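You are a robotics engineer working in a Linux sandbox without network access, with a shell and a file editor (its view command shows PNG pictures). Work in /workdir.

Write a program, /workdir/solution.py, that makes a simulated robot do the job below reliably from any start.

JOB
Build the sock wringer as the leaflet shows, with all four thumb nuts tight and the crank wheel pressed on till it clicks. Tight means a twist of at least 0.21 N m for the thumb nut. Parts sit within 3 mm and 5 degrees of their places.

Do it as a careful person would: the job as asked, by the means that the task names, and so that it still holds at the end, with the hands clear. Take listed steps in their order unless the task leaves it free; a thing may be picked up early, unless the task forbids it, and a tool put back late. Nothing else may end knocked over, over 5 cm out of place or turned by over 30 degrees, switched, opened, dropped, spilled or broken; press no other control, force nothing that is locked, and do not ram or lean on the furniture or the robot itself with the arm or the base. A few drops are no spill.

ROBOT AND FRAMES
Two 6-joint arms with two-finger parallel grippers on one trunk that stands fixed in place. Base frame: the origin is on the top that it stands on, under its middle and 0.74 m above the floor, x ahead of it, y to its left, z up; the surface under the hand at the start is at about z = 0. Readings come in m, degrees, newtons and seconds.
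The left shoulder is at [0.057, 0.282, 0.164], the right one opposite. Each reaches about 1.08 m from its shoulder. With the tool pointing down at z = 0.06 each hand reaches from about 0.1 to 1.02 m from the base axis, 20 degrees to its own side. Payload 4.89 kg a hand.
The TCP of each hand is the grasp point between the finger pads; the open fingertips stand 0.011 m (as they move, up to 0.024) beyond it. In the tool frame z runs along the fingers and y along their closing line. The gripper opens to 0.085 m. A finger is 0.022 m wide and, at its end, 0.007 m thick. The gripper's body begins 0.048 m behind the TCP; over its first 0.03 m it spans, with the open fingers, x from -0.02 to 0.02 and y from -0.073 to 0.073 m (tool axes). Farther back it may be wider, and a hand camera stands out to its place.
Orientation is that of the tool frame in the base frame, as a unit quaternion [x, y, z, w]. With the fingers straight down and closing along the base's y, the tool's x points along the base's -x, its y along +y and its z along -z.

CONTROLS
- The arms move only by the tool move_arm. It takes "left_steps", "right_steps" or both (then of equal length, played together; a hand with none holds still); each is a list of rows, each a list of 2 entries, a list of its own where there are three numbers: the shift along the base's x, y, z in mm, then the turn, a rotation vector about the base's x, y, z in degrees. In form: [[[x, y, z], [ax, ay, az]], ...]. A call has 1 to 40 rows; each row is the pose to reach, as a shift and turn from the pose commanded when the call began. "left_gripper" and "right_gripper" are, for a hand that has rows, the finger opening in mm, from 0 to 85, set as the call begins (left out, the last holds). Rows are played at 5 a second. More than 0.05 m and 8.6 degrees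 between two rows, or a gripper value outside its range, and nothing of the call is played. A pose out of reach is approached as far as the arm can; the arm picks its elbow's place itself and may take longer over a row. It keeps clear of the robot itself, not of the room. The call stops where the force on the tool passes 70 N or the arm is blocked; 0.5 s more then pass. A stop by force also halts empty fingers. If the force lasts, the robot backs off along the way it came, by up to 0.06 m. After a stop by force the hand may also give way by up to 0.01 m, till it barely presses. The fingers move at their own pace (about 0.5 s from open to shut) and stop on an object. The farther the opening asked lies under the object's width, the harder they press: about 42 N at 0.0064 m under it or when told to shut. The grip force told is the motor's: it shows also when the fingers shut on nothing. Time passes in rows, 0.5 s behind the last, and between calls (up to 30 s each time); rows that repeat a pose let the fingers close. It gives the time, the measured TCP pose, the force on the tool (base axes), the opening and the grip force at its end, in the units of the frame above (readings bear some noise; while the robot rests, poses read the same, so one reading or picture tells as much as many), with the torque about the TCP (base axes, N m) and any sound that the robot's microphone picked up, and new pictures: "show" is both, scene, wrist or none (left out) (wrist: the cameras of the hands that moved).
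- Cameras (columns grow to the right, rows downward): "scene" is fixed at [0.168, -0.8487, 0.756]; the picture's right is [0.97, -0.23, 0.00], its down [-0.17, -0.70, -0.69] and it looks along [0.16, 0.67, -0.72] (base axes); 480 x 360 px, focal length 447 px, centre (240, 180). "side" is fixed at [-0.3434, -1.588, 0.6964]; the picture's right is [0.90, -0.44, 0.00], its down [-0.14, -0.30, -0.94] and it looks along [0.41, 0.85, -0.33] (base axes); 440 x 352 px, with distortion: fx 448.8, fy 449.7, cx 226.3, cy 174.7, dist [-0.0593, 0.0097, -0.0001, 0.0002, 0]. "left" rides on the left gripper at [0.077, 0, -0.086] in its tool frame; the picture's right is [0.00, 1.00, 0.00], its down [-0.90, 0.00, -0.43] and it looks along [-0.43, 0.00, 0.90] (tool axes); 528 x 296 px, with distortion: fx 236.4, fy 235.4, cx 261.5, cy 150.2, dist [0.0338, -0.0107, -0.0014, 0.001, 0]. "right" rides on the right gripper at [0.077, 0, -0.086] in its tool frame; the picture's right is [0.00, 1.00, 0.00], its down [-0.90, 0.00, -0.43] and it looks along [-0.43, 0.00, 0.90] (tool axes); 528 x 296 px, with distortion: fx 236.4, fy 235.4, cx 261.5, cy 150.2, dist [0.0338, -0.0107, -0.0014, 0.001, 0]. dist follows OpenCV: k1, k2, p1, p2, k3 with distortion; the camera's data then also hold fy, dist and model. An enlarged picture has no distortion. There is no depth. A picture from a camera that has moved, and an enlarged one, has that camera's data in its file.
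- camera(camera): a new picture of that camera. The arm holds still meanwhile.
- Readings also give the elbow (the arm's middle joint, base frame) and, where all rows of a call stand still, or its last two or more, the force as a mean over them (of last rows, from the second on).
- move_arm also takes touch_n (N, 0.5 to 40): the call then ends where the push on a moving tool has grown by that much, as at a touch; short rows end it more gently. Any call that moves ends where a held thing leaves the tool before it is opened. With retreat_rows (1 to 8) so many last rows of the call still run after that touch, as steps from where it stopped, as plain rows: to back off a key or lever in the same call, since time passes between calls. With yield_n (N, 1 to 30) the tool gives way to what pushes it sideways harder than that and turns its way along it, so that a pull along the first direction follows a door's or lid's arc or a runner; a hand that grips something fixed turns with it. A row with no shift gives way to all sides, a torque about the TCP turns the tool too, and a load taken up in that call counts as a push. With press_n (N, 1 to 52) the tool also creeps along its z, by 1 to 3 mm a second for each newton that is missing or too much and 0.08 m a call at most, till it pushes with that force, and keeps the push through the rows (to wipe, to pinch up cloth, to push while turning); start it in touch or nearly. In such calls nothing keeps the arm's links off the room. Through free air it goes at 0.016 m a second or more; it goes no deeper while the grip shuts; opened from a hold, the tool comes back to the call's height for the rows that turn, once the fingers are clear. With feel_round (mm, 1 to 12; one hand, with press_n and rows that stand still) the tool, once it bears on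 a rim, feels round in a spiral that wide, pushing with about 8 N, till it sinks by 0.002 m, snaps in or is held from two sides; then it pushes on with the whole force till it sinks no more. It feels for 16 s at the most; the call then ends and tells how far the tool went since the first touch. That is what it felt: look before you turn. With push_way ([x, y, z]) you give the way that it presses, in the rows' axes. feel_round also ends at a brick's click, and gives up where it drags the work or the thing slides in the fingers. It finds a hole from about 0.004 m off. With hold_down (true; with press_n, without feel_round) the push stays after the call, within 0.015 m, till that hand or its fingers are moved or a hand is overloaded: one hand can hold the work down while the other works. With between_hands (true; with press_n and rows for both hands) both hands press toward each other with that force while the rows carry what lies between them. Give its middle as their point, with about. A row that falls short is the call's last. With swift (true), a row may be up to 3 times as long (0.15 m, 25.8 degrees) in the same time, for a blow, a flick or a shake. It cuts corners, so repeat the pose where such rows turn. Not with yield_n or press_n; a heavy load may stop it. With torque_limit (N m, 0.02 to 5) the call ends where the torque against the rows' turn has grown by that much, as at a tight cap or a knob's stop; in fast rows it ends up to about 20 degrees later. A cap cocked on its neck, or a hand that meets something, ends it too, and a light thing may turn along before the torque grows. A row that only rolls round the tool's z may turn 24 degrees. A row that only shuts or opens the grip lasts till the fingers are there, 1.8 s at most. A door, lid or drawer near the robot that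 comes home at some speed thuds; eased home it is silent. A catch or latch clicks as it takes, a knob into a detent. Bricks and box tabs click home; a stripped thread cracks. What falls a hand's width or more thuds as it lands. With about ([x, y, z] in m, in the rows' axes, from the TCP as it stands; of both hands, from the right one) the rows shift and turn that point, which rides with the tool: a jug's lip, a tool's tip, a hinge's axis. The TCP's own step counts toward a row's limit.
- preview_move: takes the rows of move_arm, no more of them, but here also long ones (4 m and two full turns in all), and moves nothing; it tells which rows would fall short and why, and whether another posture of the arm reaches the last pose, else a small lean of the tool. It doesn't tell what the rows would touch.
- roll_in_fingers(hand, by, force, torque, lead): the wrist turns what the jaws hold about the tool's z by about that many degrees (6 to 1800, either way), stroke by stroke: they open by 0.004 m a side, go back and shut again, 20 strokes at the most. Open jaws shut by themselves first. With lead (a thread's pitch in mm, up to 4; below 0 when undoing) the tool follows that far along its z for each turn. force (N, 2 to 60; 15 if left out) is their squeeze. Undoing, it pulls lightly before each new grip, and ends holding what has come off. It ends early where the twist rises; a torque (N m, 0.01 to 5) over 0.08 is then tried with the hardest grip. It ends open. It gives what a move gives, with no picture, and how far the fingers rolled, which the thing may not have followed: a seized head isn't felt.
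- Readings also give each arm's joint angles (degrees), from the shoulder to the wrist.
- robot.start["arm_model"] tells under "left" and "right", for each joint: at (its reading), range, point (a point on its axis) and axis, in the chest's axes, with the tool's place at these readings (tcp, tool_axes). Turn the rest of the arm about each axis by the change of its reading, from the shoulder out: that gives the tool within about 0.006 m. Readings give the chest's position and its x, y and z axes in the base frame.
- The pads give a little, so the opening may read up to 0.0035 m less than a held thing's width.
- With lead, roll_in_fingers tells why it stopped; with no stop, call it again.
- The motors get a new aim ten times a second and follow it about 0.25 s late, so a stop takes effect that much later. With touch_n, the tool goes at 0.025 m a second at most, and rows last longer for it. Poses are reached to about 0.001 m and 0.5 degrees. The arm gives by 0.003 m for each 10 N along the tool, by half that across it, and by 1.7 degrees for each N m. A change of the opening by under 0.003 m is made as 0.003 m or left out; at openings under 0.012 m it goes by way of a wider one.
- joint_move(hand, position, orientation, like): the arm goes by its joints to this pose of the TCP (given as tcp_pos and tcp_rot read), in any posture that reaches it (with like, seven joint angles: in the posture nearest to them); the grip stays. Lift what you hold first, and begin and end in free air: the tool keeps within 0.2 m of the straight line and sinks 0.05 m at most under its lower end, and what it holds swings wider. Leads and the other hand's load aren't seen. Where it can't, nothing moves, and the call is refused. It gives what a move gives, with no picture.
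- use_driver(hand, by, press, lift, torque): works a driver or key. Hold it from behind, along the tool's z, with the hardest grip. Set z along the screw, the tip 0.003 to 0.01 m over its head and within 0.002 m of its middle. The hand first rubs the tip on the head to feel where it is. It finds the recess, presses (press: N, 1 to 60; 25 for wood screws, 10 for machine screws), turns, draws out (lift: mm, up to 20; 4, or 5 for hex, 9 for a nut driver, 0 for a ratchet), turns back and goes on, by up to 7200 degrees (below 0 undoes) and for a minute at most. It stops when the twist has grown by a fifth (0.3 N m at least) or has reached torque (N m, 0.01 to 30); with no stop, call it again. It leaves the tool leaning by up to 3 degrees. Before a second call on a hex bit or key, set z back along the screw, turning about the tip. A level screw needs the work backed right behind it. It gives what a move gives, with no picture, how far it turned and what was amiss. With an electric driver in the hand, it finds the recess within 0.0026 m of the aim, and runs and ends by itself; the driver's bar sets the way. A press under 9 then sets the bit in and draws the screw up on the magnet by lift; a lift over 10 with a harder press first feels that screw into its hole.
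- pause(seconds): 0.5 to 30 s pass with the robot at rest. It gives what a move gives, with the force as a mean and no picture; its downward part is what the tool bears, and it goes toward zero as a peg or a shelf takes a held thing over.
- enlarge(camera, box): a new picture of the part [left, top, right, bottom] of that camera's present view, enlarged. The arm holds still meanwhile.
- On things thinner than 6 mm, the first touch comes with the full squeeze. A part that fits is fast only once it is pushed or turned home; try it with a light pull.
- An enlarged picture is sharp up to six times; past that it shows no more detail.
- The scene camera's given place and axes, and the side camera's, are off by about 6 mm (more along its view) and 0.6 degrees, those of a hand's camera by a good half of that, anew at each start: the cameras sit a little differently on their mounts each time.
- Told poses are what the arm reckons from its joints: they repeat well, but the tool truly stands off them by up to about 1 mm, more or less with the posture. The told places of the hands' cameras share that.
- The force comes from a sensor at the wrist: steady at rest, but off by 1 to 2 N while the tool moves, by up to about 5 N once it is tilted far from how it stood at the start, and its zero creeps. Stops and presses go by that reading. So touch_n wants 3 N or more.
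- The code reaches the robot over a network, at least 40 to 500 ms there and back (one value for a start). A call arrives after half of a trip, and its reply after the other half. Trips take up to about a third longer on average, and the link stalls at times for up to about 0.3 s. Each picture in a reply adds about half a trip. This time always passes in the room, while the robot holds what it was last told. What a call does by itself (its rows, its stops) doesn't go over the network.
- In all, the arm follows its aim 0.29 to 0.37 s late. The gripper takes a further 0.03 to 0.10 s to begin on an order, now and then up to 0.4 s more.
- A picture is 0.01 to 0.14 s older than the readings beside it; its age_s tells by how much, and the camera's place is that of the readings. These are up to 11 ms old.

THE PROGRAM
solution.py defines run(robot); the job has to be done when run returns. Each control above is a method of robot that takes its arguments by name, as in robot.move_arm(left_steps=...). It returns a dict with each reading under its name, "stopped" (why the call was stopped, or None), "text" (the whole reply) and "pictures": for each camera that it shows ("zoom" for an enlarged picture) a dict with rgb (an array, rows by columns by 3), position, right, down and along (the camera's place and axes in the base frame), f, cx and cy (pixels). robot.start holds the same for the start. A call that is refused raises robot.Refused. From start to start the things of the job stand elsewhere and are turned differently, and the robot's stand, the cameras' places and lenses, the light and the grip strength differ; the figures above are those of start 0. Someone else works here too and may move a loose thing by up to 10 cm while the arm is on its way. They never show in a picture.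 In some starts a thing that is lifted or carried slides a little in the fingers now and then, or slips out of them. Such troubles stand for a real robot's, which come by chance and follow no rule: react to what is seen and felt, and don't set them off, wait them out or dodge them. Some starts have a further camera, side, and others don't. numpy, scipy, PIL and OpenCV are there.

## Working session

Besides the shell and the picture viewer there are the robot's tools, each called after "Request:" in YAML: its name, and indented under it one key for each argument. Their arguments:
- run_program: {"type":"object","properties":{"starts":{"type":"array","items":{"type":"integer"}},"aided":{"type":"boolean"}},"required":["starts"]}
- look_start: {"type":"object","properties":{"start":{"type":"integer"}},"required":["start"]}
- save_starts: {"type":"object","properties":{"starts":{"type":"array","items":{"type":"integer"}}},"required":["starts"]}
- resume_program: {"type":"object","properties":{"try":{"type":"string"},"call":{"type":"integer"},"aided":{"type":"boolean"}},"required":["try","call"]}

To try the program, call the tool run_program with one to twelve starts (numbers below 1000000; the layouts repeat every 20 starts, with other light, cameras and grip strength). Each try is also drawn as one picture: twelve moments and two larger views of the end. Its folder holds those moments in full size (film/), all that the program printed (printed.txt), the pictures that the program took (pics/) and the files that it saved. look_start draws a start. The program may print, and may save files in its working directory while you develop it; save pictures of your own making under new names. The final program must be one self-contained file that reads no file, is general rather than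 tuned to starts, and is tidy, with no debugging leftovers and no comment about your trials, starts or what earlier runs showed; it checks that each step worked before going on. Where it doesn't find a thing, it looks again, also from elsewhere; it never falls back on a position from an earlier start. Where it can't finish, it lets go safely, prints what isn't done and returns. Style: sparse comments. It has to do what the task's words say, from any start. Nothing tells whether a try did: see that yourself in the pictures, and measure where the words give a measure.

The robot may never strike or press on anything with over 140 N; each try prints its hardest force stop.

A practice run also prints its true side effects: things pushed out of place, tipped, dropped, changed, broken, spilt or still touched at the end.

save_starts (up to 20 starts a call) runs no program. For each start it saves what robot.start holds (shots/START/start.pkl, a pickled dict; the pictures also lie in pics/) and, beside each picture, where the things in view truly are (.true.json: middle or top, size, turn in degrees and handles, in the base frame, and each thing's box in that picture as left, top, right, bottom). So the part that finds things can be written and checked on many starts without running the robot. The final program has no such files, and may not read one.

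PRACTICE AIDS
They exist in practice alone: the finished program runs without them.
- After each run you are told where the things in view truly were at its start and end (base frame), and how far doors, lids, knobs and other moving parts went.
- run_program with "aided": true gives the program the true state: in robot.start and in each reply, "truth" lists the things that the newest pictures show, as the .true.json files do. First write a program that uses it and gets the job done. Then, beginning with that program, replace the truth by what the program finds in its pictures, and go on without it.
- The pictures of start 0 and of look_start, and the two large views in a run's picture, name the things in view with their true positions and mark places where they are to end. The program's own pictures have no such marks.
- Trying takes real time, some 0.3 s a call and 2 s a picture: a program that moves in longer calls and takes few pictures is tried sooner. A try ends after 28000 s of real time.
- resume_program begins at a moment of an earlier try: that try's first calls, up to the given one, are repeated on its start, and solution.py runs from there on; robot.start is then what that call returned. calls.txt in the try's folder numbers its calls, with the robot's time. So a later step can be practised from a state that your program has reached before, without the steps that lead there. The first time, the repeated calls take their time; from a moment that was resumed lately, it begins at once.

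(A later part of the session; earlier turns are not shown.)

```bash
cd /workdir; cat src/c_fit.py
```

```text
# ---------------------------------------------------------------- pictures and model fitting

def stitch(tiles):
    """One picture, with its focal length and centre, from enlargements taken from the same place."""
    f = min(tile["f"] for tile in tiles)
    maps = [np.array([[1, 0, 0.5 - t["cx"]], [0, 1, 0.5 - t["cy"]]]) * f / t["f"] for t in tiles]
    if len(tiles) == 1:
        return np.asarray(tiles[0]["rgb"]), f, -maps[0][:, 2]
    height, width = tiles[0]["rgb"].shape[:2]
    low = np.ceil(np.min([m[:, 2] for m in maps], 0))
    size = tuple(int(n) for n in np.max([m @ (width, height, 1) for m in maps], 0) - low)
    ramps = [np.minimum(np.arange(n), np.arange(n)[::-1]) + 0.01 for n in (height, width)]
    feather = np.minimum(np.minimum.outer(*ramps), 30).astype(np.float32)
    total, weight = 0, 0
    for tile, m in zip(tiles, maps):
        m[:, 2] -= low
        share = cv2.warpAffine(feather, m, size)[..., None] + 1e-6
        total = total + share * cv2.warpAffine(tile["rgb"], m, size, borderMode=cv2.BORDER_REPLICATE)
        weight = weight + share
    return np.uint8(total / weight + 0.5), f, -low


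def camera_pose(picture):
    return frame(np.array(picture["down"], float), picture["along"], picture["position"])


class View:
    """An undistorted picture with its camera; `covers` lists the (shape, pose) of the hand in it."""

    def __init__(self, tiles, mount, covers=()):
        self.rgb, self.f, self.centre = stitch(tiles)
        self.pose, self.mount = camera_pose(tiles[0]) @ mount, mount
        self.covers = list(covers)
        self.blurs = {}

    def tints(self):
        """Log red/green, log blue/green and log brightness against the picture's grey, and how far glare may pale them."""
        logs = np.log(self.blurred(1) + 6)
        tints = np.dstack([logs[..., 0] - logs[..., 1], logs[..., 2] - logs[..., 1], logs[..., 1]])
        some = tints[::5, ::5].reshape(-1, 3)
        grey = some[(np.abs(some[:, :2]) < 0.2).all(1)]
        glare = np.clip((self.blurred(1).max(-1) - 212) / 55, 0, 0.55)
        return np.dstack([tints - np.median(grey if len(grey) > 50 else some, axis=0), glare])

    @property
    def eye(self):
        return self.pose[:3, 3]

    def local(self, points):
        return (points - self.eye) @ self.pose[:3, :3]

    def pixels(self, local):
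        return self.centre + self.f * local[..., :2] / np.maximum(local[..., 2:], 1e-3)

    def project(self, points):
        return self.pixels(self.local(points))

    def ground(self, pixels, height):
        rays = np.column_stack([(pixels - self.centre) / self.f, np.ones(len(pixels))]) @ self.pose[:3, :3].T
        return self.eye + rays * ((height - self.eye[2]) / np.minimum(rays[:, 2], -1e-3))[:, None]

    def inside(self, pixels, margin=2):
        size = np.array(self.rgb.shape[1::-1])
        return ((pixels > margin) & (pixels < size - 1 - margin)).all(-1)

    def blurred(self, sigma):
        level = max(0, round(2 * np.log2(max(sigma, 0.7) / 0.7)))
        if level not in self.blurs:
            self.blurs[level] = cv2.GaussianBlur(self.rgb.astype(np.float32), (0, 0), 0.7 * 2 ** (level / 2))
        return self.blurs[level]

    def unhidden(self, points, others):
        keep = np.ones(len(points), bool)
        if not len(points):
            return keep
        middle = points.mean(0)
        size = np.linalg.norm(points - middle, axis=1).max()
        sight = self.eye - middle
        for shape, T in [*others, *self.covers]:
            along = np.clip((T[:3, 3] - middle) @ sight / (sight @ sight), 0, 1)
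            if np.linalg.norm(middle + along * sight - T[:3, 3]) < size + shape.reach:
                back = inv(T)
                keep &= ~shape.hides(apply(back, points), apply(back, self.eye), 0.4 * MM)
        return keep

    def edges(self, shape, T):
        """The edge points of a shape that face the camera: own frame, pixel, normal in the picture, weight."""
        own, tangents, weights = shape.edges(apply(inv(T), self.eye))
        points = apply(T, own)
        local = self.local(points)
        pixels = self.pixels(local)
        along = self.project(points + tangents @ T[:3, :3].T * MM) - pixels
        keep = (local[:, 2] > 0.02) & (np.linalg.norm(along, axis=1) > 0.15 * self.f * MM / np.abs(local[:, 2]))
        return own[keep], pixels[keep], unit(along[keep, ::-1] * (1, -1)), weights[keep]

    def outline(self, shape, T, others=()):
        """Those edge points that lie in the picture and behind nothing."""
        found = self.edges(shape, T)
        keep = self.inside(found[1])
        keep[keep] = self.unhidden(apply(T, found[0][keep]), others)
        return [part[keep] for part in found]

    def faces(self, shape, T):
        """Points on the faces of a shape that look towards the camera."""
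        sight = unit(apply(inv(T), self.eye) - shape.skin)
        return apply(T, shape.skin[np.sum(sight * shape.skin_normals, 1) > 0.35])


def sample(image, pixels):
    flat = pixels.reshape(len(pixels), -1, 2).astype(np.float32)
    values = cv2.remap(image, flat[..., 0], flat[..., 1], cv2.INTER_LINEAR, borderMode=cv2.BORDER_REPLICATE)
    return values.reshape(pixels.shape[:-1] + image.shape[2:])


def find_edges(view, pixels, normals, reach):
    """For each point the offset along its normal to the likeliest edge, and that edge's strength (0..1)."""
    step = max(0.6, reach / 7)
    count = max(3, int(np.ceil(reach / step))) + 2
    offsets = np.arange(-count, count + 1) * step
    tangents = normals[:, ::-1] * (1, -1)
    grid = (pixels[:, None, None] + offsets[None, :, None, None] * normals[:, None, None]
            + np.array([-1, 0, 1])[None, None, :, None] * max(1.5, step) * tangents[:, None, None])
    values = sample(view.blurred(0.8 * step), grid)
    profile = values.mean(2)
    slope = np.linalg.norm(profile[:, 2:] - profile[:, :-2], axis=-1) / max(1.0, 1.6 * min(step, 1.0))
    across = np.linalg.norm(values[:, 1:-1, 2] - values[:, 1:-1, 0], axis=-1) * step / max(1.5, step)
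    floor = 2.0 + 0.035 * profile[:, 1:-1].mean(-1)
    strength = slope ** 2 / (slope ** 2 + floor ** 2 + 2 * across ** 2)
    before, here, after = slope[:, :-2], slope[:, 1:-1], slope[:, 2:]
    peaks = (here >= before) & (here > after)
    nearness = np.exp(-0.5 * (offsets[2:-2] / max(0.8 * reach, 1.5)) ** 2)
    merit = peaks * strength[:, 1:-1] * (here + 1) ** 0.3 * nearness
    rows, best = np.arange(len(pixels)), merit.argmax(1)
    a, b, c = before[rows, best], here[rows, best], after[rows, best]
    fine = np.clip(0.5 * (a - c) / np.minimum(a - 2 * b + c, -1e-6), -0.5, 0.5)
    return offsets[2:-2][best] + fine * step, strength[:, 1:-1][rows, best] * peaks[rows, best]


def match(view, shape, T, others, reach):
    """Pairs the shape's edge points with edges of the picture, at most `reach` metres off."""
    own, pixels, normals, weights = view.outline(shape, T, others)
    if len(own) < 4:
        return None
    scale = view.f / np.median(view.local(apply(T, own))[:, 2])
    offsets, strength = find_edges(view, pixels, normals, reach * scale)
    return dict(view=view, own=own, normals=normals, goal=np.sum(pixels * normals, 1) + offsets,
                strength=strength, weights=weights, scale=scale)


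def misfit(m, T):
    """Residuals (m) of a match, with their slopes for a nudge of the shape."""
    view = m["view"]
    points = apply(T, m["own"])
    local = view.local(points)
    residuals = (np.sum(view.pixels(local) * m["normals"], 1) - m["goal"]) / m["scale"]
    g = np.column_stack([m["normals"], -np.sum(m["normals"] * local[:, :2], 1) / local[:, 2]])
    g = g * view.f / local[:, 2:] / m["scale"] @ view.pose[:3, :3].T
    return residuals, np.hstack([g, np.cross(points - T[:3, 3], g)])


def trust(m, residuals, reach):
    spread = max(0.35 * reach, 0.7 / m["scale"])
    noise = 0.1 * MM + 0.6 / m["scale"]
    shared = min(1.0, 30 / len(residuals))
    return shared * m["weights"] * m["strength"] / (1 + (residuals / spread) ** 2) ** 2 / noise ** 2


@dataclass
class Fit:
    pose: np.ndarray
    support: float = 0.0
    count: int = 0
    colour: float = 0.0

    @property
    def score(self):
        return self.support + 0.6 * self.colour


def stiffness(shifts, turns, axes=None):
    """A prior's weights from its spreads (mm, degrees) along the given axes."""
    spread = np.r_[np.broadcast_to(shifts, 3) * MM, np.radians(np.broadcast_to(turns, 3))]
    basis = np.kron(np.eye(2), np.eye(3) if axes is None else axes[:3, :3])
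    return basis @ np.diag(spread ** -2.0) @ basis.T


LOOSE = stiffness(3, 8)
FLAT = stiffness((5, 5, 0.03), (0.01, 0.01, 5))


def fit(shape, start, views, others=(), reaches=(3, 2, 1.2, 0.7, 0.5), prior=LOOSE):
    """Draws the shape's pose to the edges in the views, from coarse to fine."""
    T = start
    for reach in np.array(reaches) * MM:
        matches = [m for m in (match(v, shape, T, others, reach) for v in views) if m]
        for _ in range(3):
            H, b = prior.copy(), prior @ np.r_[T[:3, 3] - start[:3, 3], rotvec(T @ inv(start))]
            for m in matches:
                residuals, J = misfit(m, T)
                weighted = J.T * trust(m, residuals, reach)
                H += weighted @ J
                b += weighted @ residuals
            T = nudged(T, -np.linalg.solve(H, b))
    return judge(shape, T, views, others)


def judge(shape, T, views, others=()):
    """The share of the shape's visible edges that the pictures bear out."""
    good = total = count = 0
    for view in views:
        m = match(view, shape, T, others, 0.8 * MM)
        if m:
            residuals = misfit(m, T)[0]
            slack = 0.25 * MM + 0.5 / m["scale"]
            good += np.sum(m["weights"] * m["strength"] * np.exp(-0.5 * (residuals / slack) ** 2))
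            total += m["weights"].sum()
            count += len(residuals)
    return Fit(T, good / max(total, 8.0), count)
```

```bash
cd /workdir; cat src/e_arm.py src/g_bench.py
```

```text
# ---------------------------------------------------------------- the arms and hands

UPPER_ARM, FOREARM, WRIST_LINK, WRIST_ASIDE, SHOULDER_ASIDE, TOOL_LENGTH = 0.425, 0.392, 0.1, 0.134, 0.138, 0.242
FLIP = np.diag([-1.0, 1.0, -1.0])


def fingertip(opening):
    """How far the fingertips stand beyond the TCP."""
    return (-32.5 + np.sqrt(57.15 ** 2 - (opening / MM / 2 - 5.2) ** 2)) * MM


@functools.cache
def hand_shape(opening_mm, bare=False):
    """The gripper in its tool frame; the bare one is only the fingers."""
    half, tip = opening_mm / 2, fingertip(opening_mm * MM) / MM
    spans = []
    for s in (-1, 1):
        spans += [(-11, 11, s * half, s * (half + 7), tip - 38, tip),
                  (-10, 10, s * half, s * (half + 13), tip - 40, tip - 4),
                  (-19, 19, s * half, s * (half + 18), tip - 60, tip - 35),
                  (-15, 15, s * (half + 10), s * (half + 25), tip - 72, tip - 41),
                  (-15, 15, s * (half + 25), s * max(half + 34, 50), tip - 72, tip - 45)]
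    if not bare:
        spans += [(-20, 20, -63 - 0.3 * half, 63 + 0.3 * half, -101, -46), (-57, -30, -17, 17, -123, -79),
                  (62, 100, -16, 16, -118, -79), (36, 72, -7, 7, -129, -100)]
    shape = Shape(1)
    for span in np.reshape(spans, (-1, 3, 2)):
        shape.box(span.mean(1), np.ptp(span, axis=1), edges=False, skin=False)
    if not bare:
        shape.drum(0, 0, -190, -99, 39, rims=(False, False), skin=False, sides=False)
    return shape.done(9 * MM)


def make_pads():
    """The edges of the wide open finger pads that the hand's camera sees."""
    s = Shape(1.5)
    rear, tip = -26.4, 11.1
    for side in (-1, 1):
        inner, seam, outer = side * 42.55, side * 44.03, side * 49.08
        s.box((0, (inner + outer) / 2, (rear + tip) / 2), (22, 6.5, tip - rear), edges=False, skin=False)
        for x, y, normal in ((11, inner, EX), (11, seam, EX), (11, outer, EX), (-11, inner, -side * EY)):
            s.line((x, y, rear + 1), (x, y, tip - 5), normal)
        s.line((-10, inner, rear), (10, inner, rear), -side * EY)
        s.line((11, seam + side / 2, rear), (11, outer - side / 2, rear), EX, weight=3)
        s.line((11, inner + side / 2, tip), (11, outer - side / 2, tip), EX, EZ, weight=3, fillet=5)
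    return s.done()


PADS = make_pads()


def find_pads(view, tool):
    """Fits the pads to a view whose camera may sit some millimetres off its told place."""
    best = Fit(tool)
    for span, count, reaches in ((5, 4, (2.5, 1.5, 0.8, 0.4)), (1.4, 3, (1, 0.6, 0.4))):
        grid = itertools.product(np.linspace(-span, span, count) * MM, repeat=3)
        starts = [moved(best.pose, view.pose[:3, :3] @ step) for step in grid]
        best = max((fit(PADS, T, [view], (), reaches, stiffness(3, 0.3)) for T in starts), key=lambda f: f.support)
    return fit(PADS, best.pose, [view], (), (0.5, 0.3, 0.3), stiffness(20, 2))


class Kinematics:
    """One six-joint arm with its elbow up. Joint angles are in degrees, from the shoulder out."""

    def __init__(self, start, name):
        model = start["arm_model"][name]
        self.side = 1 if name == "left" else -1
        self.shoulder = np.array(start["chest position"]) + model["point"][0]
        self.limits = np.delete(np.array(model["range"], float), 2, axis=0) + (3, -3)

    def chain(self, q):
        """Forward and inward directions, elbow, forearm's end, wrist centre and tool pose."""
        swing = turn(EZ, -self.side * q[0])[:3, :3]
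        ahead, inward = swing[:, 0], -self.side * swing[:, 1]
        a, b, pitch = np.radians([q[1], q[1] + q[2], q[1] + q[2] - q[3]])
        elbow = self.shoulder + UPPER_ARM * (np.sin(a) * ahead + np.cos(a) * EZ)
        end = elbow + FOREARM * (np.sin(b) * ahead + np.cos(b) * EZ)
        wrist = end + WRIST_LINK * (np.cos(pitch) * ahead - np.sin(pitch) * EZ) + WRIST_ASIDE * inward
        R = (swing @ rotation(pitch * EY) @ rotation(self.side * np.radians(q[4] - 90) * EX)
             @ rotation(self.side * np.radians(q[5]) * EZ) @ FLIP)
        return inward, elbow, end, wrist, pose(R, wrist + TOOL_LENGTH * R[:, 2])

    def tool(self, q):
        return self.chain(q)[-1]

    def joints(self, T):
        """The joint angles for a tool pose, or None where it is out of reach."""
        wrist = T[:3, 3] - TOOL_LENGTH * T[:3, 2] - self.shoulder
        square = wrist[0] ** 2 + wrist[1] ** 2 - WRIST_ASIDE ** 2
        if square < 0.07 ** 2:
            return None
        swing = np.arctan2(wrist[1], wrist[0]) + self.side * np.arctan2(WRIST_ASIDE, np.sqrt(square))
        R = rotation(-swing * EZ) @ T[:3, :3] @ FLIP
        pitch, lean, roll = np.arctan2(R[0, 2], R[2, 2]), -np.arcsin(np.clip(R[1, 2], -1, 1)), np.arctan2(R[1, 0], R[1, 1])
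        ahead, up = np.sqrt(square) - WRIST_LINK * np.cos(pitch), wrist[2] + WRIST_LINK * np.sin(pitch)
        cosine = (ahead ** 2 + up ** 2 - UPPER_ARM ** 2 - FOREARM ** 2) / (2 * UPPER_ARM * FOREARM)
        if abs(cosine) > 0.97 or abs(lean) > np.radians(68):
            return None
        bend = np.arccos(cosine)
        rise = np.arctan2(ahead, up) - np.arctan2(FOREARM * np.sin(bend), UPPER_ARM + FOREARM * cosine)
        q = np.degrees([-self.side * swing, rise, bend, rise + bend - pitch, np.pi / 2 + self.side * lean, self.side * roll])
        return q if ((q > self.limits[:, 0]) & (q < self.limits[:, 1])).all() else None

    def links(self, q):
        """The arm as capsules (two ends and a radius), from the pedestal to the hand camera."""
        inward, elbow, end, wrist, T = self.chain(q)
        shoulder, aside = self.shoulder, SHOULDER_ASIDE * inward
        on_tool = apply(T, [(0, 0, -0.12), (0, -0.05, -0.07), (0, 0.05, -0.07), (0, 0, -0.03), (0, 0, 0),
                            (-0.035, 0, -0.1), (0.085, 0, -0.1)])
        capsules = [(shoulder * (1, 1, 0), shoulder, 0.075), (shoulder, shoulder + 1.15 * aside, 0.062),
                    (shoulder + aside, elbow + aside, 0.052), (elbow, elbow + 1.1 * aside, 0.058),
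                    (elbow, end, 0.042), (end - 0.02 * inward, end + WRIST_ASIDE * inward, 0.042),
                    (end + WRIST_ASIDE * inward, wrist, 0.042), (wrist - 0.02 * T[:3, 2], on_tool[0], 0.042),
                    (on_tool[1], on_tool[2], 0.036), (on_tool[3], on_tool[4], 0.035), (on_tool[5], on_tool[6], 0.028)]
        return np.array([[*a, *b, r] for a, b, r in capsules])


def gaps(first, second):
    """The gaps between all capsules of one set and all of another."""
    a, u = first[:, None, :3], first[:, None, 3:6] - first[:, None, :3]
    b, v = second[None, :, :3], second[None, :, 3:6] - second[None, :, :3]
    uu, vv, uv = (u * u).sum(-1), (v * v).sum(-1), (u * v).sum(-1)
    ud, vd = (u * (b - a)).sum(-1), (v * (b - a)).sum(-1)
    s = np.clip((ud * vv - vd * uv) / np.maximum(uu * vv - uv ** 2, 1e-12), 0, 1)
    t = np.clip((s * uv - vd) / vv, 0, 1)
    s = np.clip((t * uv + ud) / uu, 0, 1)
    return np.linalg.norm(a + s[..., None] * u - b - t[..., None] * v, axis=-1) - first[:, 6:] - second[:, 6]


POST = np.array([[-0.07, 0, 0.09, 0.06, 0, 0.09, 0.04], [0, 0, 0, 0, 0, 0.07, 0.055], [0, 0, 0.12, -0.17, 0, 0.8, 0.03]])
PARKS = [np.array([swing, -10, 95, 85, 90, 0.0]) for swing in (-40, -5, -75, -110)]


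def body_gap(links):
    """The room between an arm and the trunk or its own shoulder; below zero the robot may refuse the pose."""
    return min(gaps(links[2:], POST).min() - 0.022, gaps(links[:3], links[5:]).min() - 0.032)


def clear_of_arm(links, other):
    return gaps(links[2:], other).min() > 0.04 and gaps(links[1:2], other[2:]).min() > 0.04


class Blocked(Failure):
    """A move fell short or met something."""


class Arm(Kinematics):
    """Moves one arm and takes its pictures. Both arms share the newest readings and what was heard."""

    def __init__(self, robot, name, readings, sounds):
        super().__init__(robot.start, name)
        self.robot, self.name, self.readings, self.sounds = robot, name, readings, sounds
        picture = robot.start["pictures"][name]
        self.camera = inv(self.pose) @ camera_pose(picture)
        self.lens = picture["f"], np.array([picture["cx"], picture["cy"]]), np.array(picture["rgb"].shape[1::-1])
        self.mount, self.aim = np.eye(4), self.pose
        self.other, self.held, self.hold, self.taken, self.engaged = None, None, None, None, False

    def read(self, what):
        return np.array(self.readings[f"{self.name}_{what}"])

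    @property
    def pose(self):
        return pose(Rotation.from_quat(self.read("tcp_rot")).as_matrix(), self.read("tcp_pos"))

    @property
    def angles(self):
        return np.delete(self.read("joint angles"), 2)

    @property
    def opening(self):
        return float(np.clip(self.read("opening"), 0, 0.085))

    def call(self, control, **arguments):
        try:
            reply = getattr(self.robot, control)(**arguments)
        except self.robot.Refused as refusal:
            raise Blocked(str(refusal)) from None
        self.readings.update(reply)
        self.sounds.add(str(reply.get("heard")))
        if self.held:
            self.held.pose = self.pose @ self.hold
        return reply

    def rows(self, poses):
        return [[list((T[:3, 3] - self.aim[:3, 3]) / MM), list(np.degrees(rotvec(T @ inv(self.aim))))] for T in poses]

    def play(self, poses, opening=None, **options):
        """Plays the poses as rows. Tells whether a touch, or another stop that was asked for, ended them."""
        if opening is not None:
            options[f"{self.name}_gripper"] = float(np.clip(opening / MM, 0, 85))
        while poses:
            count = next((i for i, T in enumerate(poses) if i == 40 or twist(T, self.aim) > 150), len(poses))
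            reply = self.call("move_arm", **{f"{self.name}_steps": self.rows(poses[:count])}, **options)
            start, self.aim, poses = self.aim, poses[count - 1], poses[count:]
            if "on the row's line" in reply["text"]:
                way = self.aim[:3, 3] - start[:3, 3]
                self.aim = blend(start, self.aim, (self.pose - start)[:3, 3] @ way / max(way @ way, 1e-12))
            elif reply["stopped"] or "out of reach" in reply["text"] or "press_n" in options:
                self.aim = self.pose
            options.pop(f"{self.name}_gripper", None)
            if "out of reach" in reply["text"]:
                raise Blocked("a pose was out of reach")
            if reply["stopped"]:
                if not options:
                    raise Blocked(reply["stopped"])
                return True
        return False

    def follow(self, path, opening=None, speed=1.0):
        """Follows a finely spaced path, easing in and out."""
        path = [self.aim, *path]
        steps = [max(distance(A, B) / 0.045, twist(A, B) / 7.8, 1e-6) for A, B in zip(path, path[1:])]
        marks = np.r_[0, np.cumsum(steps)]
        count = int(np.ceil(marks[-1] / speed)) + 2
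        paces = np.minimum(np.minimum(np.arange(1, count + 1), np.arange(count, 0, -1)) / 3, 1)
        places = np.interp(np.cumsum(paces) / paces.sum() * marks[-1], marks, np.arange(len(path)))
        poses = [blend(path[int(p)], path[min(int(p) + 1, len(path) - 1)], p % 1) for p in places]
        self.play(poses + poses[-1:], opening)

    def go(self, T, opening=None, speed=1.0):
        self.follow([T], opening, speed)

    def align(self, T):
        """Goes to a pose close by and takes out any error that is more than the joints' play."""
        self.go(T)
        if distance(self.pose, T) > 0.7 * MM or twist(self.pose, T) > 0.6:
            self.aim = self.pose if twist(self.pose, T) > 0.6 else placed(self.aim, self.pose[:3, 3])
            self.go(T)

    def probe(self, by, force, step=2 * MM):
        """Shifts the tool in short rows. Tells whether it touched something on the way."""
        count = int(np.linalg.norm(by) / step) + 1
        return self.play([moved(self.aim, by * (i + 1) / count) for i in range(count)], touch_n=force)

    def press(self, way, force, **options):
        self.play([self.aim] * 3, press_n=force, push_way=[float(v) for v in way], **options)

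    def roll(self, degrees, torque):
        """Turns a nut stroke by stroke, following its thread. Gives how far, and whether the torque was reached."""
        reply = self.call("roll_in_fingers", hand=self.name, by=degrees, force=15, torque=torque, lead=int(np.sign(degrees)))
        self.aim = self.pose
        return reply["fingers rolled"], "torque" in (reply["stopped"] or "")

    def withdraw(self, opening, length=0.1):
        """Opens the fingers and draws the hand back along them."""
        self.held, self.engaged = None, False
        self.grip(opening)
        self.go(self.aim @ shift(z=-length), speed=0.5)

    def reaches(self, T):
        rows = self.rows([T @ shift(z=-back) for back in (0.1, 0.05, 0.02, 0)])
        return "fall short" not in self.robot.preview_move(**{f"{self.name}_steps": rows})["text"]

    def grip(self, opening):
        self.play([self.aim] * 3, opening)

    def look(self, points, density):
        """A view of the points with about that many pixels to the millimetre."""
        self.call("pause", seconds=0.5)
        f, centre, size = self.lens
        local = apply(inv(self.pose @ self.camera @ self.mount), points)
        pixels = centre + f * local[:, :2] / np.maximum(local[:, 2:], 0.02)
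        low, high = np.clip(pixels.min(0) - 5, 0, size - 20), np.clip(pixels.max(0) + 5, 20, size)
        tile = size / np.clip(density / MM * np.median(local[:, 2]) / f, 1, 6)
        counts = np.maximum(np.ceil((high - low - 0.25 * tile) / (0.9 * tile)), 1)
        tile = size * np.clip(np.max((high - low) / (0.9 * counts + 0.1) / size), 1 / 6, 1)
        tiles = []
        for index in itertools.product(*[np.arange(n) - (n - 1) / 2 for n in counts]):
            corner = np.clip((low + high - tile) / 2 + 0.9 * tile * index, 0, size - tile)
            box = [int(round(v)) for v in (*corner, *(corner + tile))]
            tiles.append(self.robot.enlarge(camera=self.name, box=box)["pictures"]["zoom"])
        covers = [(hand_shape(round(self.opening / MM), True), self.pose)]
        return View(tiles, self.mount, covers)

    def calibrate(self):
        """Learns how the camera sits on its mount from a view of the open fingers."""
        self.mount = np.eye(4)
        view = self.look(apply(self.pose, PADS.cloud * 1.1), 4.5)
        view.covers = []
        pads = find_pads(view, self.pose)
        if pads.support > 0.6:
            self.mount = inv(view.pose) @ self.pose @ inv(pads.pose) @ view.pose
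        return pads.support > 0.6


# ---------------------------------------------------------------- the table and what lies on it

TABLE = np.array([(-0.1, -0.7), (0.62, 0.7)])
FAR_SIDE = np.array([(0.5, -0.3), (0.75, 0.3)])
STATIONS = [("right", 0.42, -0.4), ("right", 0.33, -0.1), ("left", 0.42, 0.22), ("left", 0.19, 0.17)]
FURTHER = [("right", 0.16, 0.0), ("right", 0.19, -0.25), ("left", 0.3, 0.5), ("right", 0.25, -0.55), ("left", 0.45, -0.05)]


def believed(fitted, name):
    if name in FIXTURES:
        return fitted.support > 0.3 and fitted.score > 0.62
    return fitted.support > 0.42 and fitted.score > 0.8


def facing(arm, R, point, height):
    """The tool pose, turned by R, whose camera looks at a point from that height."""
    camera = R @ arm.camera
    along = camera[:3, 2]
    return moved(R, point - along * (point[2] - height) / along[2] - camera[:3, 3])


class Bench:
    """What is known of the things on the table, and the looking that keeps it true."""

    def __init__(self, robot):
        readings, self.sounds = dict(robot.start), set()
        self.arms = {name: Arm(robot, name, readings, self.sounds) for name in ("right", "left")}
        self.arms["right"].other, self.arms["left"].other = self.arms["left"], self.arms["right"]
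        self.things = []

    def named(self, name):
        return [t for t in self.things if t.name == name]

    @property
    def base(self):
        return self.named("base")[0]

    def others(self, *without):
        return [(t.shape, t.pose) for t in self.things if t not in without]

    def ground(self, x, y, inset=0.0):
        spots = np.stack([x, y, 0 * x], -1)
        within = [(np.abs(apply(inv(t.pose), spots)) < t.shape.high - inset)[..., :2].all(-1) for t in self.things if t.name in BOARDS]
        return BOARD * MM * np.any(within, 0)

    def missing(self):
        return [name for name, kind in KINDS.items() if len(self.named(name)) < kind.count]

    def travel(self, arm, T, opening=None, then=()):
        """Takes a hand to a pose, with the other arm clear of that and of the poses that come then."""
        goal, other = arm.joints(T), arm.other
        if goal is None:
            raise Blocked("a pose is out of reach")
        obstacles = Obstacles([t for t in self.things if t is not arm.held])
        needed = [arm.links(q) for q in map(arm.joints, [T, *then]) if q is not None]
        for park in [None] if other.held or other.engaged else [None, *PARKS]:
            standing = other.links(other.angles if park is None else park)
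            path = all(clear_of_arm(links, standing) for links in needed) and route(arm, goal, obstacles, standing, opening)
            aside = path and park is not None and route(other, park, obstacles, arm.links(arm.angles))
            if aside:
                other.follow(aside)
            if aside or path and park is None:
                return arm.follow(path, opening, 0.7 if arm.held else 1.0)
        raise Blocked("no clear way was found")

    def park(self, arm):
        if not any(np.abs(arm.angles - park).max() < 3 for park in PARKS):
            self.travel(arm, arm.tool(PARKS[0]))

    def overview(self, name, x, y, z=0.45, density=1.55):
        """A wide view from high over a spot."""
        arm, R = self.arms[name], turn(EY, 12) @ DOWN
        self.park(arm.other)
        self.travel(arm, moved(R, (x, y, z) - apply(R, arm.camera[:3, 3])), 0.085)
        return arm.look([(x + a * z, y + b * z, 0) for a in (-0.33, 0.45 if density > 1 else 1) for b in (-0.93, 0.93)], density)

    def find(self, names, views, region=TABLE):
        """Adds the things of these kinds that the views show and that are not yet known."""
        for name in [name for name in names if region is FAR_SIDE or name != "leaflet"]:
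            count = KINDS[name].count - len(self.named(name))
            ground = (lambda x, y: 0.0) if name in FIXTURES else self.ground
            for found in detect(name, views, region, ground, self.others(), count) if count else ():
                if believed(found, name):
                    self.things.append(Thing(name, self.settled(name, found, views, self.others())))

    def find_anyhow(self, views, box):
        """Adds the missing parts that lie within a box, at whatever height and slant."""
        for name in [name for name in self.missing() if name not in FIXTURES]:
            found = locate(KINDS[name], views, box, self.others())
            if believed(found, name) and found.support > 0.55:
                self.things.append(Thing(name, self.settled(name, found, views, self.others())))

    def settled(self, name, fitted, views, others):
        """A fitted pose, kept above the ground, and laid flat on it if the views bear that out as well."""
        shape, T = SHAPES[name], fitted.pose
        views = showing(views, T, shape)
        if name in FIXTURES or not views:
            return T
        sight = sum(unit(v.eye - T[:3, 3]) for v in views)
        if KINDS[name].round and abs(T[2, 2]) < 0.7:
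            up = unit(EZ - T[2, 2] * T[:3, 2])
        else:
            k = np.argmax(np.abs(T[2, :3]))
            up = T[:3, k] * np.sign(T[2, k])
        flat = resting(shape, aligning(up, EZ) @ T, *T[:2, 3], self.ground(*T[:2, 3]))
        sunk = flat[2, 3] - T[2, 3]
        if angle(up, EZ) < 15 and sunk > -0.012:
            flat = fit(shape, moved(flat, sight * (1, 1, 0) * sunk / sight[2]), views, others, (2, 1.2, 0.7, 0.5), FLAT)
            if flat.support > 0.85 * fitted.support or angle(up, EZ) < 2.5 and abs(sunk) < 2 * MM:
                T = flat.pose
        x, y, z = apply(T, shape.cloud).T
        return levelled(name, moved(T, sight / sight[2] * max(0.0, (self.ground(x, y, 0.004) - z).max())))

    def calibrate(self, arm):
        arm.go(placed(arm.pose, (*arm.pose[:2, 3], max(0.38, arm.pose[2, 3]))), 0.085)
        for park in PARKS:
            if arm.calibrate():
                return
            with suppress(Blocked):
                self.travel(arm, arm.tool(park))
        raise Failure(f"the {arm.name} camera does not show the fingers")

    def survey(self):
        for arm in self.arms.values():
            self.calibrate(arm)
        for x, y in ((0.5, -0.05), (0.45, -0.15), (0.52, 0.05)):
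            self.things = []
            ahead = self.overview("right", x, y, 0.55, 0.5)
            views = [self.overview(*station) for station in STATIONS]
            self.find(["leaflet"], [ahead], FAR_SIDE)
            self.find(self.missing(), views)
            self.search(self.missing(), FURTHER)
            if self.named("base") and self.named("leaflet"):
                return
        raise Failure("the base and the leaflet were not found")

    def search(self, names, stations):
        """Looks from one station after another till no thing of these kinds is missing."""
        for station in stations:
            if set(names) & set(self.missing()):
                with suppress(Blocked):
                    self.update([self.overview(*station)])

    def update(self, views, region=TABLE):
        """Forgets the loose things that the views show to be gone, and finds them anew."""
        for thing in [t for t in self.things if t.loose and not any(t is arm.held for arm in self.arms.values())]:
            kind, others = KINDS[thing.name], self.others(thing)
            clear = [v for v in views if self.in_sight(thing, v)]
            if clear and not believed(rate(kind, judge(kind.shape, thing.pose, clear, others), clear, others), thing.name):
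                if not believed(refine(kind, thing.pose, clear, others), thing.name):
                    self.things.remove(thing)
        self.find([name for name in self.missing() if name not in FIXTURES], views, region)

    def in_sight(self, thing, view):
        faces = view.faces(thing.shape, thing.pose)
        seen = view.inside(view.project(faces)) & view.unhidden(faces, self.others(thing))
        return len(faces) > 0 and seen.mean() > 0.8 and angle(view.eye - thing.pose[:3, 3], EZ) < 50

    def inspect(self, part, views):
        """Fits a loose part to close views. Tells whether it is still there."""
        kind, others = KINDS[part.name], self.others(part)
        fitted = refine(kind, part.pose, views, others, thorough=True)
        if fitted.support < 0.7:
            box = part.pose[:3, 3] + np.array([[-0.025], [0.025]])
            fitted = max(fitted, locate(kind, views, box, others), key=lambda f: f.score)
        there = believed(rate(kind, judge(kind.shape, fitted.pose, views[-1:], others), views[-1:], others), part.name)
        if there:
            part.pose = self.settled(part.name, fitted, views, others)
        return there

    def move_base(self, T):
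        self.base.pose = T
        for thing in self.things:
            if thing.seat is not None:
                thing.pose = T @ thing.seat

    def stack(self):
        """The base with the parts that have no play on it as one shape, and all else."""
        members = [t for t in self.things if t.seat is not None and t.name in ("block", "plate", "bridge")]
        group = Group([(self.base.shape, np.eye(4))] + [(t.shape, t.seat) for t in members])
        return group, self.others(self.base, *members)

    def sight_base(self, view):
        """Trims the base's pose by a view, or finds that it has been pushed a little."""
        (shape, others), start = self.stack(), moved(self.base.pose, -self.base.pose[2, 3] * EZ)
        fitted = fit(shape, start, [view], others, (2.5, 1.5, 1, 0.7, 0.5), stiffness((0.9, 0.9, 0.3), (0.05, 0.05, 0.3)))
        if fitted.support < 0.6:
            pushed = fit(shape, start, [view], others, (7, 5, 3, 2, 1.2, 0.7, 0.5), FLAT)
            fitted = pushed if pushed.support > fitted.support + 0.12 else fitted
        if fitted.support < 0.33:
            raise Failure("the base is not where it was")
        self.move_base(placed(turn(EZ, heading(fitted.pose[:3, 0])), fitted.pose[:3, 3]))

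    def find_base(self, view):
        """Finds the base again, with what is on it, near where it stood."""
        old, (shape, others) = self.base.pose, self.stack()
        region = old[:2, 3] + np.array([[-0.13], [0.13]])
        hints = sorted(search(KINDS["base"], view, region, lambda x, y: 0.0, ()), key=lambda hint: -hint[0])
        starts = [T if T[:3, 0] @ old[:3, 0] > 0 else T @ turn(EZ, 180) for _, T in hints[:6]]
        fits = [fit(shape, T, [view], (), (8, 5, 3, 1.5, 1, 0.6), FLAT) for T in [moved(old, -old[2, 3] * EZ), *starts]]
        best = max(fits, key=lambda f: f.support)
        if best.support > 0.3:
            self.move_base(best.pose)

    def look_over(self, point):
        """A wide view of a spot's surroundings, by the hand that gets there."""
        x, y = np.clip(point[:2], (0.14, -0.58), (0.47, 0.58))
        for name in ("left", "right") if y > 0 else ("right", "left"):
            with suppress(Blocked):
                return self.overview(name, x, y)
        raise Blocked("no hand gets a view")

    def spots(self, part):
        """Free, flat places to put a part down on, the best first."""
        grid = np.array([(x, y, 0.004) for x in np.arange(0.16, 0.47, 0.02) for y in np.arange(-0.4, 0.5, 0.02)])
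        room = np.full(len(grid), 0.13)
        for thing in self.things:
            if thing.name in BOARDS:
                own = np.abs(apply(inv(thing.pose), grid)[:, :2]) - thing.shape.high[:2]
                edge = np.abs(own.max(1)) if thing.name == "parts board" else own.max(1)
                room[edge < part.shape.reach + 0.006] = 0
            elif thing is not part:
                low = apply(thing.pose, thing.shape.cloud[::3])
                room = np.minimum(room, cKDTree(low[:, :2]).query(grid[:, :2])[0] - 0.04 * (thing.name == "leaflet"))
        merit = room - 0.06 * np.linalg.norm(grid[:, :2] - (0.3, part.pose[1, 3] / 2), axis=1)
        spots = []
        for i in np.argsort(-merit):
            if room[i] > part.shape.reach + 0.01 and all(np.linalg.norm(grid[i] - s) > 0.12 for s in spots):
                spots.append(grid[i])
        return spots[:3]
```

```bash
cd /workdir; cat src/f_plan.py
```

```text
# ---------------------------------------------------------------- planning

@dataclass(eq=False)
class Thing:
    name: str
    pose: np.ndarray
    seat: np.ndarray = None
    refused: list = field(default_factory=list)
    setbacks: list = field(default_factory=list)

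    @property
    def shape(self):
        return SHAPES[self.name]

    @property
    def loose(self):
        return self.seat is None and self.name not in FIXTURES

    def corners(self, margin=0.0):
        box = itertools.product(*zip(self.shape.low - margin, self.shape.high + margin))
        return apply(self.pose, list(box))


class Obstacles:
    """Gaps to the table and to the things on it."""

    def __init__(self, things):
        slabs = [t for t in things if t.name == "leaflet" or t.name in BOARDS]
        self.slabs = [(t.shape, inv(t.pose), 0.006 * (t.name == "leaflet")) for t in slabs]
        self.cloud = np.vstack([[(0, 0, -1)]] + [apply(t.pose, t.shape.cloud) for t in things if t not in slabs])
        self.tree = cKDTree(self.cloud)

    def gap(self, shape, T, limit=0.02):
        cloud = apply(T, shape.cloud)
        gap = min(limit, cloud[:, 2].min())
        for slab, back, margin in self.slabs:
            if margin or gap + BOARD * MM > cloud[:, 2].min():
                gap = min(gap, slab.depth(apply(back, cloud)).min() - margin)
        near = self.cloud[self.cloud[:, 2] > cloud[:, 2].min() - limit]
        near = apply(inv(T), near)
        near = near[((near > shape.low - limit) & (near < shape.high + limit)).all(1)]
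        return min(gap, shape.depth(near).min()) if len(near) else gap

    def clear_of(self, links):
        """Whether the arm, from the elbow to the wrist, keeps off everything."""
        links = links[3:7]
        t = np.linspace(0, 1, 7)[:, None, None]
        points = links[:, :3] * (1 - t) + links[:, 3:6] * t
        gap = np.minimum(self.tree.query(points, distance_upper_bound=0.1)[0], points[..., 2])
        for slab, back, _ in self.slabs:
            gap = np.minimum(gap, slab.depth(apply(back, points)))
        return (gap - links[:, 6]).min() > 0.015


@dataclass(eq=False)
class Grasp:
    """The tool's pose in the part's frame. Only a firm grasp is used to fit the part."""
    pose: np.ndarray
    width: float
    cost: float
    firm: bool


def grasp_family(centre, closing, width, approach, tilts, depths, cost, firm=False):
    """Grasps whose fingertips reach past `centre` by one of the depths (mm), the first preferred."""
    for degrees, (rank, depth), flip in itertools.product(tilts, enumerate(depths), (1, -1)):
        z = turn(closing, degrees)[:3, :3] @ approach
        at = np.array(centre) * MM + z * (depth * MM - fingertip(width * MM))
        yield Grasp(frame(flip * closing, z, at), width * MM, cost + 0.25 * rank, firm)


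@functools.cache
def grasps(name):
    around = range(0, 360, 15)
    radial = [turn(EZ, a)[:3, 1] for a in np.arange(0, 180, 3.75 if "roller" in name else 15)]
    if name == "block":
        families = [((0, 0, 18.5), EY, 18, -EZ, [0], (20, 13, 10), 0, True), ((0, 0, 0), EX, 80, -EZ, around, (6, 1, -2), 1)]
        families += [((x, 0, 0), closing, width, -np.cross(EX, closing), around, (6, 1, -2), 0.6 + abs(x) / 50)
                     for x in (0, -22, 22) for closing, width in ((EY, 18), (EZ, 37))]
    elif name == "plate":
        families = [((0, 0, 0), EY, 18, -EZ, (0, 180), (3, 1), 0, True), ((0, 0, 0), EX, 80, -EZ, (0, 180), (3, 1), 0.2, True),
                    ((0, 0, 0), EX, 80, -EZ, around, (2, -2, -5), 1), ((0, 0, 0), EZ, 10, EY, around, (5, 1), 1)]
        families += [((x, 0, 0), EY, 18, -EZ, around, (2.5, -1), 1) for x in (-25, 25)]
    elif name == "spring":
        families = [((0, 0, 0), closing, 18, -EZ, around, (5, 1), 0, True) for closing in radial]
        families += [((0, 0, 0), closing, 18, -EZ, range(30, 360, 15), (-1.5,), 0.5) for closing in radial]
        families += [((0, 0, 0), EZ, 16, EX, around, (5, 1), 1)]
    elif name == "nut":
        families = [((0, 0, 2.5), closing, 27.6, -EZ, around, (6, 2.5), 0, True) for closing in radial]
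        families += [((0, 0, 2.5), closing, 27.6, -EZ, range(30, 345, 15), (-0.5, -3.5), 0.7) for closing in radial]
        families += [((0, 0, 0), EZ, 15, EX, around, (3,), 1)]
    elif name == "crank":
        families = [((0, 0, 0), closing, 54, -EZ, around, (8, 4), 0, True) for closing in radial]
    elif name == "tray":
        families = [((x, 0, 0), EY, 56, -EZ, (0, -15, 15), (3, 1, -0.5), abs(x) / 40, True) for x in (0, -20, 20, -40, 40)]
    elif name == "bridge":
        families = [((x, 0, 17), EY, 16, -EZ, (0, -15, 15), (10, 7), abs(x) / 30, True) for x in (0, -20, 20)]
    else:
        tilts = [side + lean for side in (0, 180) for lean in (0, 12, -12, 24, -24)]
        families = [((0, 0, 0), closing, 36, np.cross(closing, EZ), tilts, (10, 6), 0, True) for closing in radial]
    return [grasp for family in families for grasp in grasp_family(*family)]


def levelled(name, T):
    """The same pose, with a round part turned about its axis till its y is level."""
    if not KINDS[name].round:
        return T @ OVER if name == "tray" and T[2, 2] < 0 else T
    axis = T[:3, 2]
    return frame(np.cross(EZ, axis) if abs(axis[2]) < 0.998 else EY, axis, T[:3, 3])


@functools.cache
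def likenesses(name):
    """The turns that leave a part looking the same."""
    step = 7.5 if "roller" in name else 15 if KINDS[name].round else 360 if name == "crank" else 180
    spins = [turn(EZ, a) for a in np.arange(0, 360, step)]
    flips = (0, 180) if name in ("plate", "spring", "lower roller") else (0,)
    return [spin @ turn(EX, flip) for spin in spins for flip in flips]


@dataclass
class Target:
    """Where a part is put: it comes in along `way`, from `rise` metres before. A seat is in the base's frame."""
    pose: np.ndarray
    way: np.ndarray
    rise: float
    seat: np.ndarray = None
    cost: float = 0.0
    lean: float = 50.0
    upright: bool = False

    @property
    def final(self):
        return self.seat is not None


@dataclass
class Move:
    arm: Arm
    grasp: Grasp
    opening: float
    lift: float
    target: Target
    drop: float
    release: float
    cost: float


HOVER, LIFT, ABOVE, PRESS_OPENING = 0.1, 0.025, (STUD_TOP + 12) * MM, 0.032


def crowding(gap):
    return 0.3 * max(0.0, 4 - gap / MM) ** 1.5 if gap > 0.9 * MM else np.inf


def openings(width):
    return [(min(85, round(width / MM) + extra), cost) for extra, cost in ((12, 0), (6, 0.5))][:1 + (width < 0.075)]


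def remembered(method):
    """Keeps a planner's results; poses count as equal when they are within rounding."""
    @functools.wraps(method)
    def lookup(self, *arguments):
        key = method.__name__, *[(a.round(5) + 0.0).tobytes() if isinstance(a, np.ndarray) else a for a in arguments]
        if key not in self.memory:
            self.memory[key] = method(self, *arguments)
        return self.memory[key]
    return lookup


class Planner:
    """Finds how one part gets to its targets, if need be by way of a free spot and a new grasp."""

    def __init__(self, arms, part, things, goals):
        self.arms, self.part, self.goals = arms, part, goals
        self.obstacles = Obstacles([t for t in things if t is not part])
        self.base = next(t for t in things if t.name == "base")
        self.memory = {}

    @remembered
    def lift(self, start):
        """How far the part goes straight up at first: from the base, till it is over the studs."""
        cloud = apply(inv(self.base.pose) @ start, self.part.shape.cloud)
        inside = (np.abs(cloud[:, :2]) < self.base.shape.high[:2] - 0.008).all(1).any()
        return max(LIFT, inside * (ABOVE - cloud[:, 2].min()))

    @remembered
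    def reach(self, arm, T):
        """The cost of an arm's posture at a tool pose."""
        q = arm.joints(T)
        if q is None or any(a is arm and distance(T, U) < 0.015 and twist(T, U) < 3 for a, U in self.part.refused):
            return np.inf
        links = arm.links(q)
        cramp = max(0.0, -body_gap(links))
        if not (cramp < 0.028 and self.obstacles.clear_of(links)
                and any(clear_of_arm(links, arm.other.links(park)) for park in PARKS)):
            return np.inf
        strain = 0.02 * max(0, abs(q[5]) - 155) + 0.01 * max(0, q[2] - 140) + 0.01 * max(0, q[0] - 55)
        return strain + 0.001 * abs(q[5]) + 70 * cramp

    @remembered
    def sweep(self, T, opening, way, length):
        """The hand's least gap as it backs away from a pose against `way`."""
        gap = 1.0
        for back in np.linspace(0, length, int(length / 0.018) + 1 + (length > 0)):
            gap = min(gap, self.obstacles.gap(hand_shape(opening), moved(T, -back * way), 0.005))
            if gap < 0:
                break
        return gap

    @remembered
    def fits_part(self, grasp_pose, opening):
        return hand_shape(opening).depth(apply(inv(grasp_pose), self.part.shape.cloud)).min() > 1.2 * MM

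    @remembered
    def picking(self, arm, T, grasp, lift):
        """Cost and opening for taking the part at a tool pose."""
        cost = self.reach(arm, T)
        if cost < np.inf:
            cost += self.reach(arm, T @ shift(z=-HOVER)) + self.reach(arm, moved(T, lift * EZ))
        best = np.inf, 0
        if cost < np.inf:
            for opening, extra in openings(grasp.width):
                if extra + cost < best[0] and self.fits_part(grasp.pose, opening):
                    gap = self.sweep(T, opening, T[:3, 2], HOVER)
                    if gap > 0:
                        gap = min(gap, self.sweep(T, round(grasp.width / MM), -EZ, lift * (tilt(T) > 5)))
                    best = min(best, (cost + extra + crowding(gap + MM * (gap > 0.9 * MM)), opening))
        return best[0], best[1] * MM

    def putting(self, arm, T, width, target):
        """Cost, height of letting go and opening for putting the part down at a tool pose."""
        best = np.inf, 0, 0
        for drop in (0, 0.004, 0.007, 0.01) if target.final and self.part.name == "plate" else (0,):
            U = moved(T, -drop * target.way)
            cost = 80 * drop + self.reach(arm, U)
            if cost < best[0]:
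                cost += self.reach(arm, moved(T, -target.rise * target.way)) + self.reach(arm, U @ shift(z=-HOVER))
            if cost < best[0]:
                gap = self.sweep(U, round(width / MM), target.way, target.rise)
                for opening, extra in openings(width) if gap > 0 else ():
                    least = min(gap, self.sweep(U, opening, U[:3, 2], 0.06))
                    best = min(best, (cost + 0.3 * extra + crowding(least + MM * (least > 0.9 * MM)), drop, opening))
        return best[0], best[1], best[2] * MM

    def pressing(self):
        """Cost and arm for the crank, its tool poses for pressing on the face and for holding the rim, and the other hand's."""
        options, way = [], -self.part.pose[:3, 2]
        for arm, roll, slant, flip in itertools.product(self.arms, (0, -20, 20), (30, 45, 60, 72), (0, 180)):
            centre = self.part.pose @ turn(EZ, roll) @ turn(EY, -slant) @ frame(EY, -EZ)
            press = moved(centre @ shift(x=-0.01, z=-fingertip(PRESS_OPENING)) @ turn(EZ, flip), -0.006 * way)
            grasp = centre @ shift(z=0.006 - fingertip(0.054)) @ turn(EZ, flip)
            cost = sum(self.reach(arm, T) for T in (press, moved(grasp, 0.01 * way), press @ shift(z=-HOVER)))
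            if cost < np.inf:
                cost += crowding(self.sweep(grasp, 68, grasp[:3, 2], HOVER)) + abs(roll) / 40 + abs(slant - 50) / 50
                options.append((cost + twist(press, arm.pose) / 400, arm, press, grasp))
        for cost, arm, press, grasp in sorted(options, key=lambda option: option[0]):
            hold = self.steadying(arm, grasp)
            if hold is not None and cost < np.inf:
                return cost, arm, press, grasp, hold
        return np.inf, None, None, None, None

    def steadying(self, arm, T):
        """A tool pose in which the other hand holds the wringer by its handle while this one works at T."""
        working = [arm.links(arm.joints(U)) for U in (T, T @ shift(z=-HOVER))]
        options = []
        for x, flip, lean in itertools.product((-30, 0, 30), (1, -1), (0, -15, 15)):
            U = self.base.pose @ shift(x * MM, 0, (HANDLE_FOOT + 2) * MM) @ turn(EY, lean) @ frame(flip * EY, -EZ)
            poses = [U @ shift(z=-fingertip(0.016) - back) for back in (0, 0.06)]
            cost = sum(self.reach(arm.other, V) for V in poses) + abs(lean) / 10
            if cost < np.inf:
                room = min(gaps(arm.other.links(arm.other.joints(V))[2:], links).min() for V in poses for links in working)
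                if room > 0.05:
                    options.append((cost - 10 * min(room, 0.1) + abs(x) / 100, poses[0]))
        return min(options, key=lambda option: option[0], default=(0, None))[1]

    def transfer(self, start, targets):
        """The cheapest move from a pose to one of the targets."""
        options = [g for g in grasps(self.part.name) if tilt(start @ g.pose) < 62]
        if not options or not targets:
            return None
        heights = np.array([t.pose[2, :3] for t in targets]) @ np.array([g.pose[:3, 2] for g in options]).T
        leans = np.degrees(np.arccos(np.clip(-heights, -1, 1)))
        first = np.array([tilt(start @ g.pose) for g in options])
        bounds = ((leans / 45) ** 2 + 0.01 * leans + (first / 45) ** 2 + 0.01 * first
                  + [g.cost for g in options] + np.array([[t.cost] for t in targets]))
        bounds[leans > np.array([[t.lean] for t in targets])] = np.inf
        bounds[np.outer([t.final for t in targets], [not g.firm for g in options])] = np.inf
        best, least, lift = None, np.inf, self.lift(start)
        for index in np.argsort(bounds, axis=None, kind="stable"):
            i, j = np.unravel_index(index, bounds.shape)
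            if bounds[i, j] >= 0.85 * least - 0.2:
                break
            target, grasp = targets[i], options[j]
            for arm in self.arms:
                cost, opening = self.picking(arm, start @ grasp.pose, grasp, lift)
                cost += bounds[i, j] + 0.001 * twist(start, target.pose) + 1.5 * self.part.setbacks.count(arm)
                cost += 5 * max(0.0, 0.02 - arm.side * start[1, 3])
                if cost < least and target.upright:
                    cost += 0.3 * self.onward(levelled(self.part.name, target.pose))
                if cost < least:
                    extra, drop, release = self.putting(arm, target.pose @ grasp.pose, grasp.width, target)
                    if cost + extra < least:
                        best, least = Move(arm, grasp, opening, lift, target, drop, release, cost + extra), cost + extra
        return best

    @remembered
    def onward(self, start):
        move = self.transfer(start, self.goals)
        return move.cost if move else np.inf


def route(arm, goal, obstacles, other, opening=None):
    """Tool poses of a clear way to the joint angles `goal`, the other arm's links standing as given."""
    hand = hand_shape(round((arm.opening if opening is None else opening) / MM))

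    def gap(T):
        return min(obstacles.gap(hand, T), obstacles.gap(arm.held.shape, T @ arm.hold) if arm.held else 1)

    def leg(a, b):
        path = []
        for t in np.linspace(0, 1, int(np.abs((b - a) / (3, 3, 3, 4, 4, 7)).max()) + 2)[1:]:
            q = a + t * (b - a)
            links, T = arm.links(q), arm.tool(q)
            near_start = np.abs(q - start).max() < 8
            if gap(T) < margin or not (near_start or body_gap(links) > cramp and clear_of_arm(links, other)
                                       and obstacles.clear_of(links)):
                return None
            path.append(T)
        return path

    def raised(q, height):
        T = arm.tool(q)
        up = arm.joints(placed(T, (*T[:2, 3], max(T[2, 3], height))))
        return q if up is None else up

    start = arm.joints(arm.pose)
    start = arm.angles if start is None else start
    if gap(arm.tool(goal)) < MM:
        return None
    margin = min(0.017, gap(arm.tool(start)) - 2 * MM, 0.8 * gap(arm.tool(goal)))
    cramp = min(0.0, body_gap(arm.links(start)), body_gap(arm.links(goal))) - MM
    ways = [[]] + [[raised(start, z), raised(goal, z)] for z in (0.19, 0.24, 0.3, 0.38)]
    for z, swing in itertools.product((0, 0.25), (15, 40, -20)):
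        over = np.array([swing, -5, 105, 100, 90, (start[5] + goal[5]) / 2])
        ways.append([raised(start, z), over, raised(goal, z)])
    for way in ways:
        stops, path = [start, *way, goal], []
        for a, b in zip(stops, stops[1:]):
            part = leg(a, b)
            if part is None:
                break
            path += part
        else:
            return path
    return None
```

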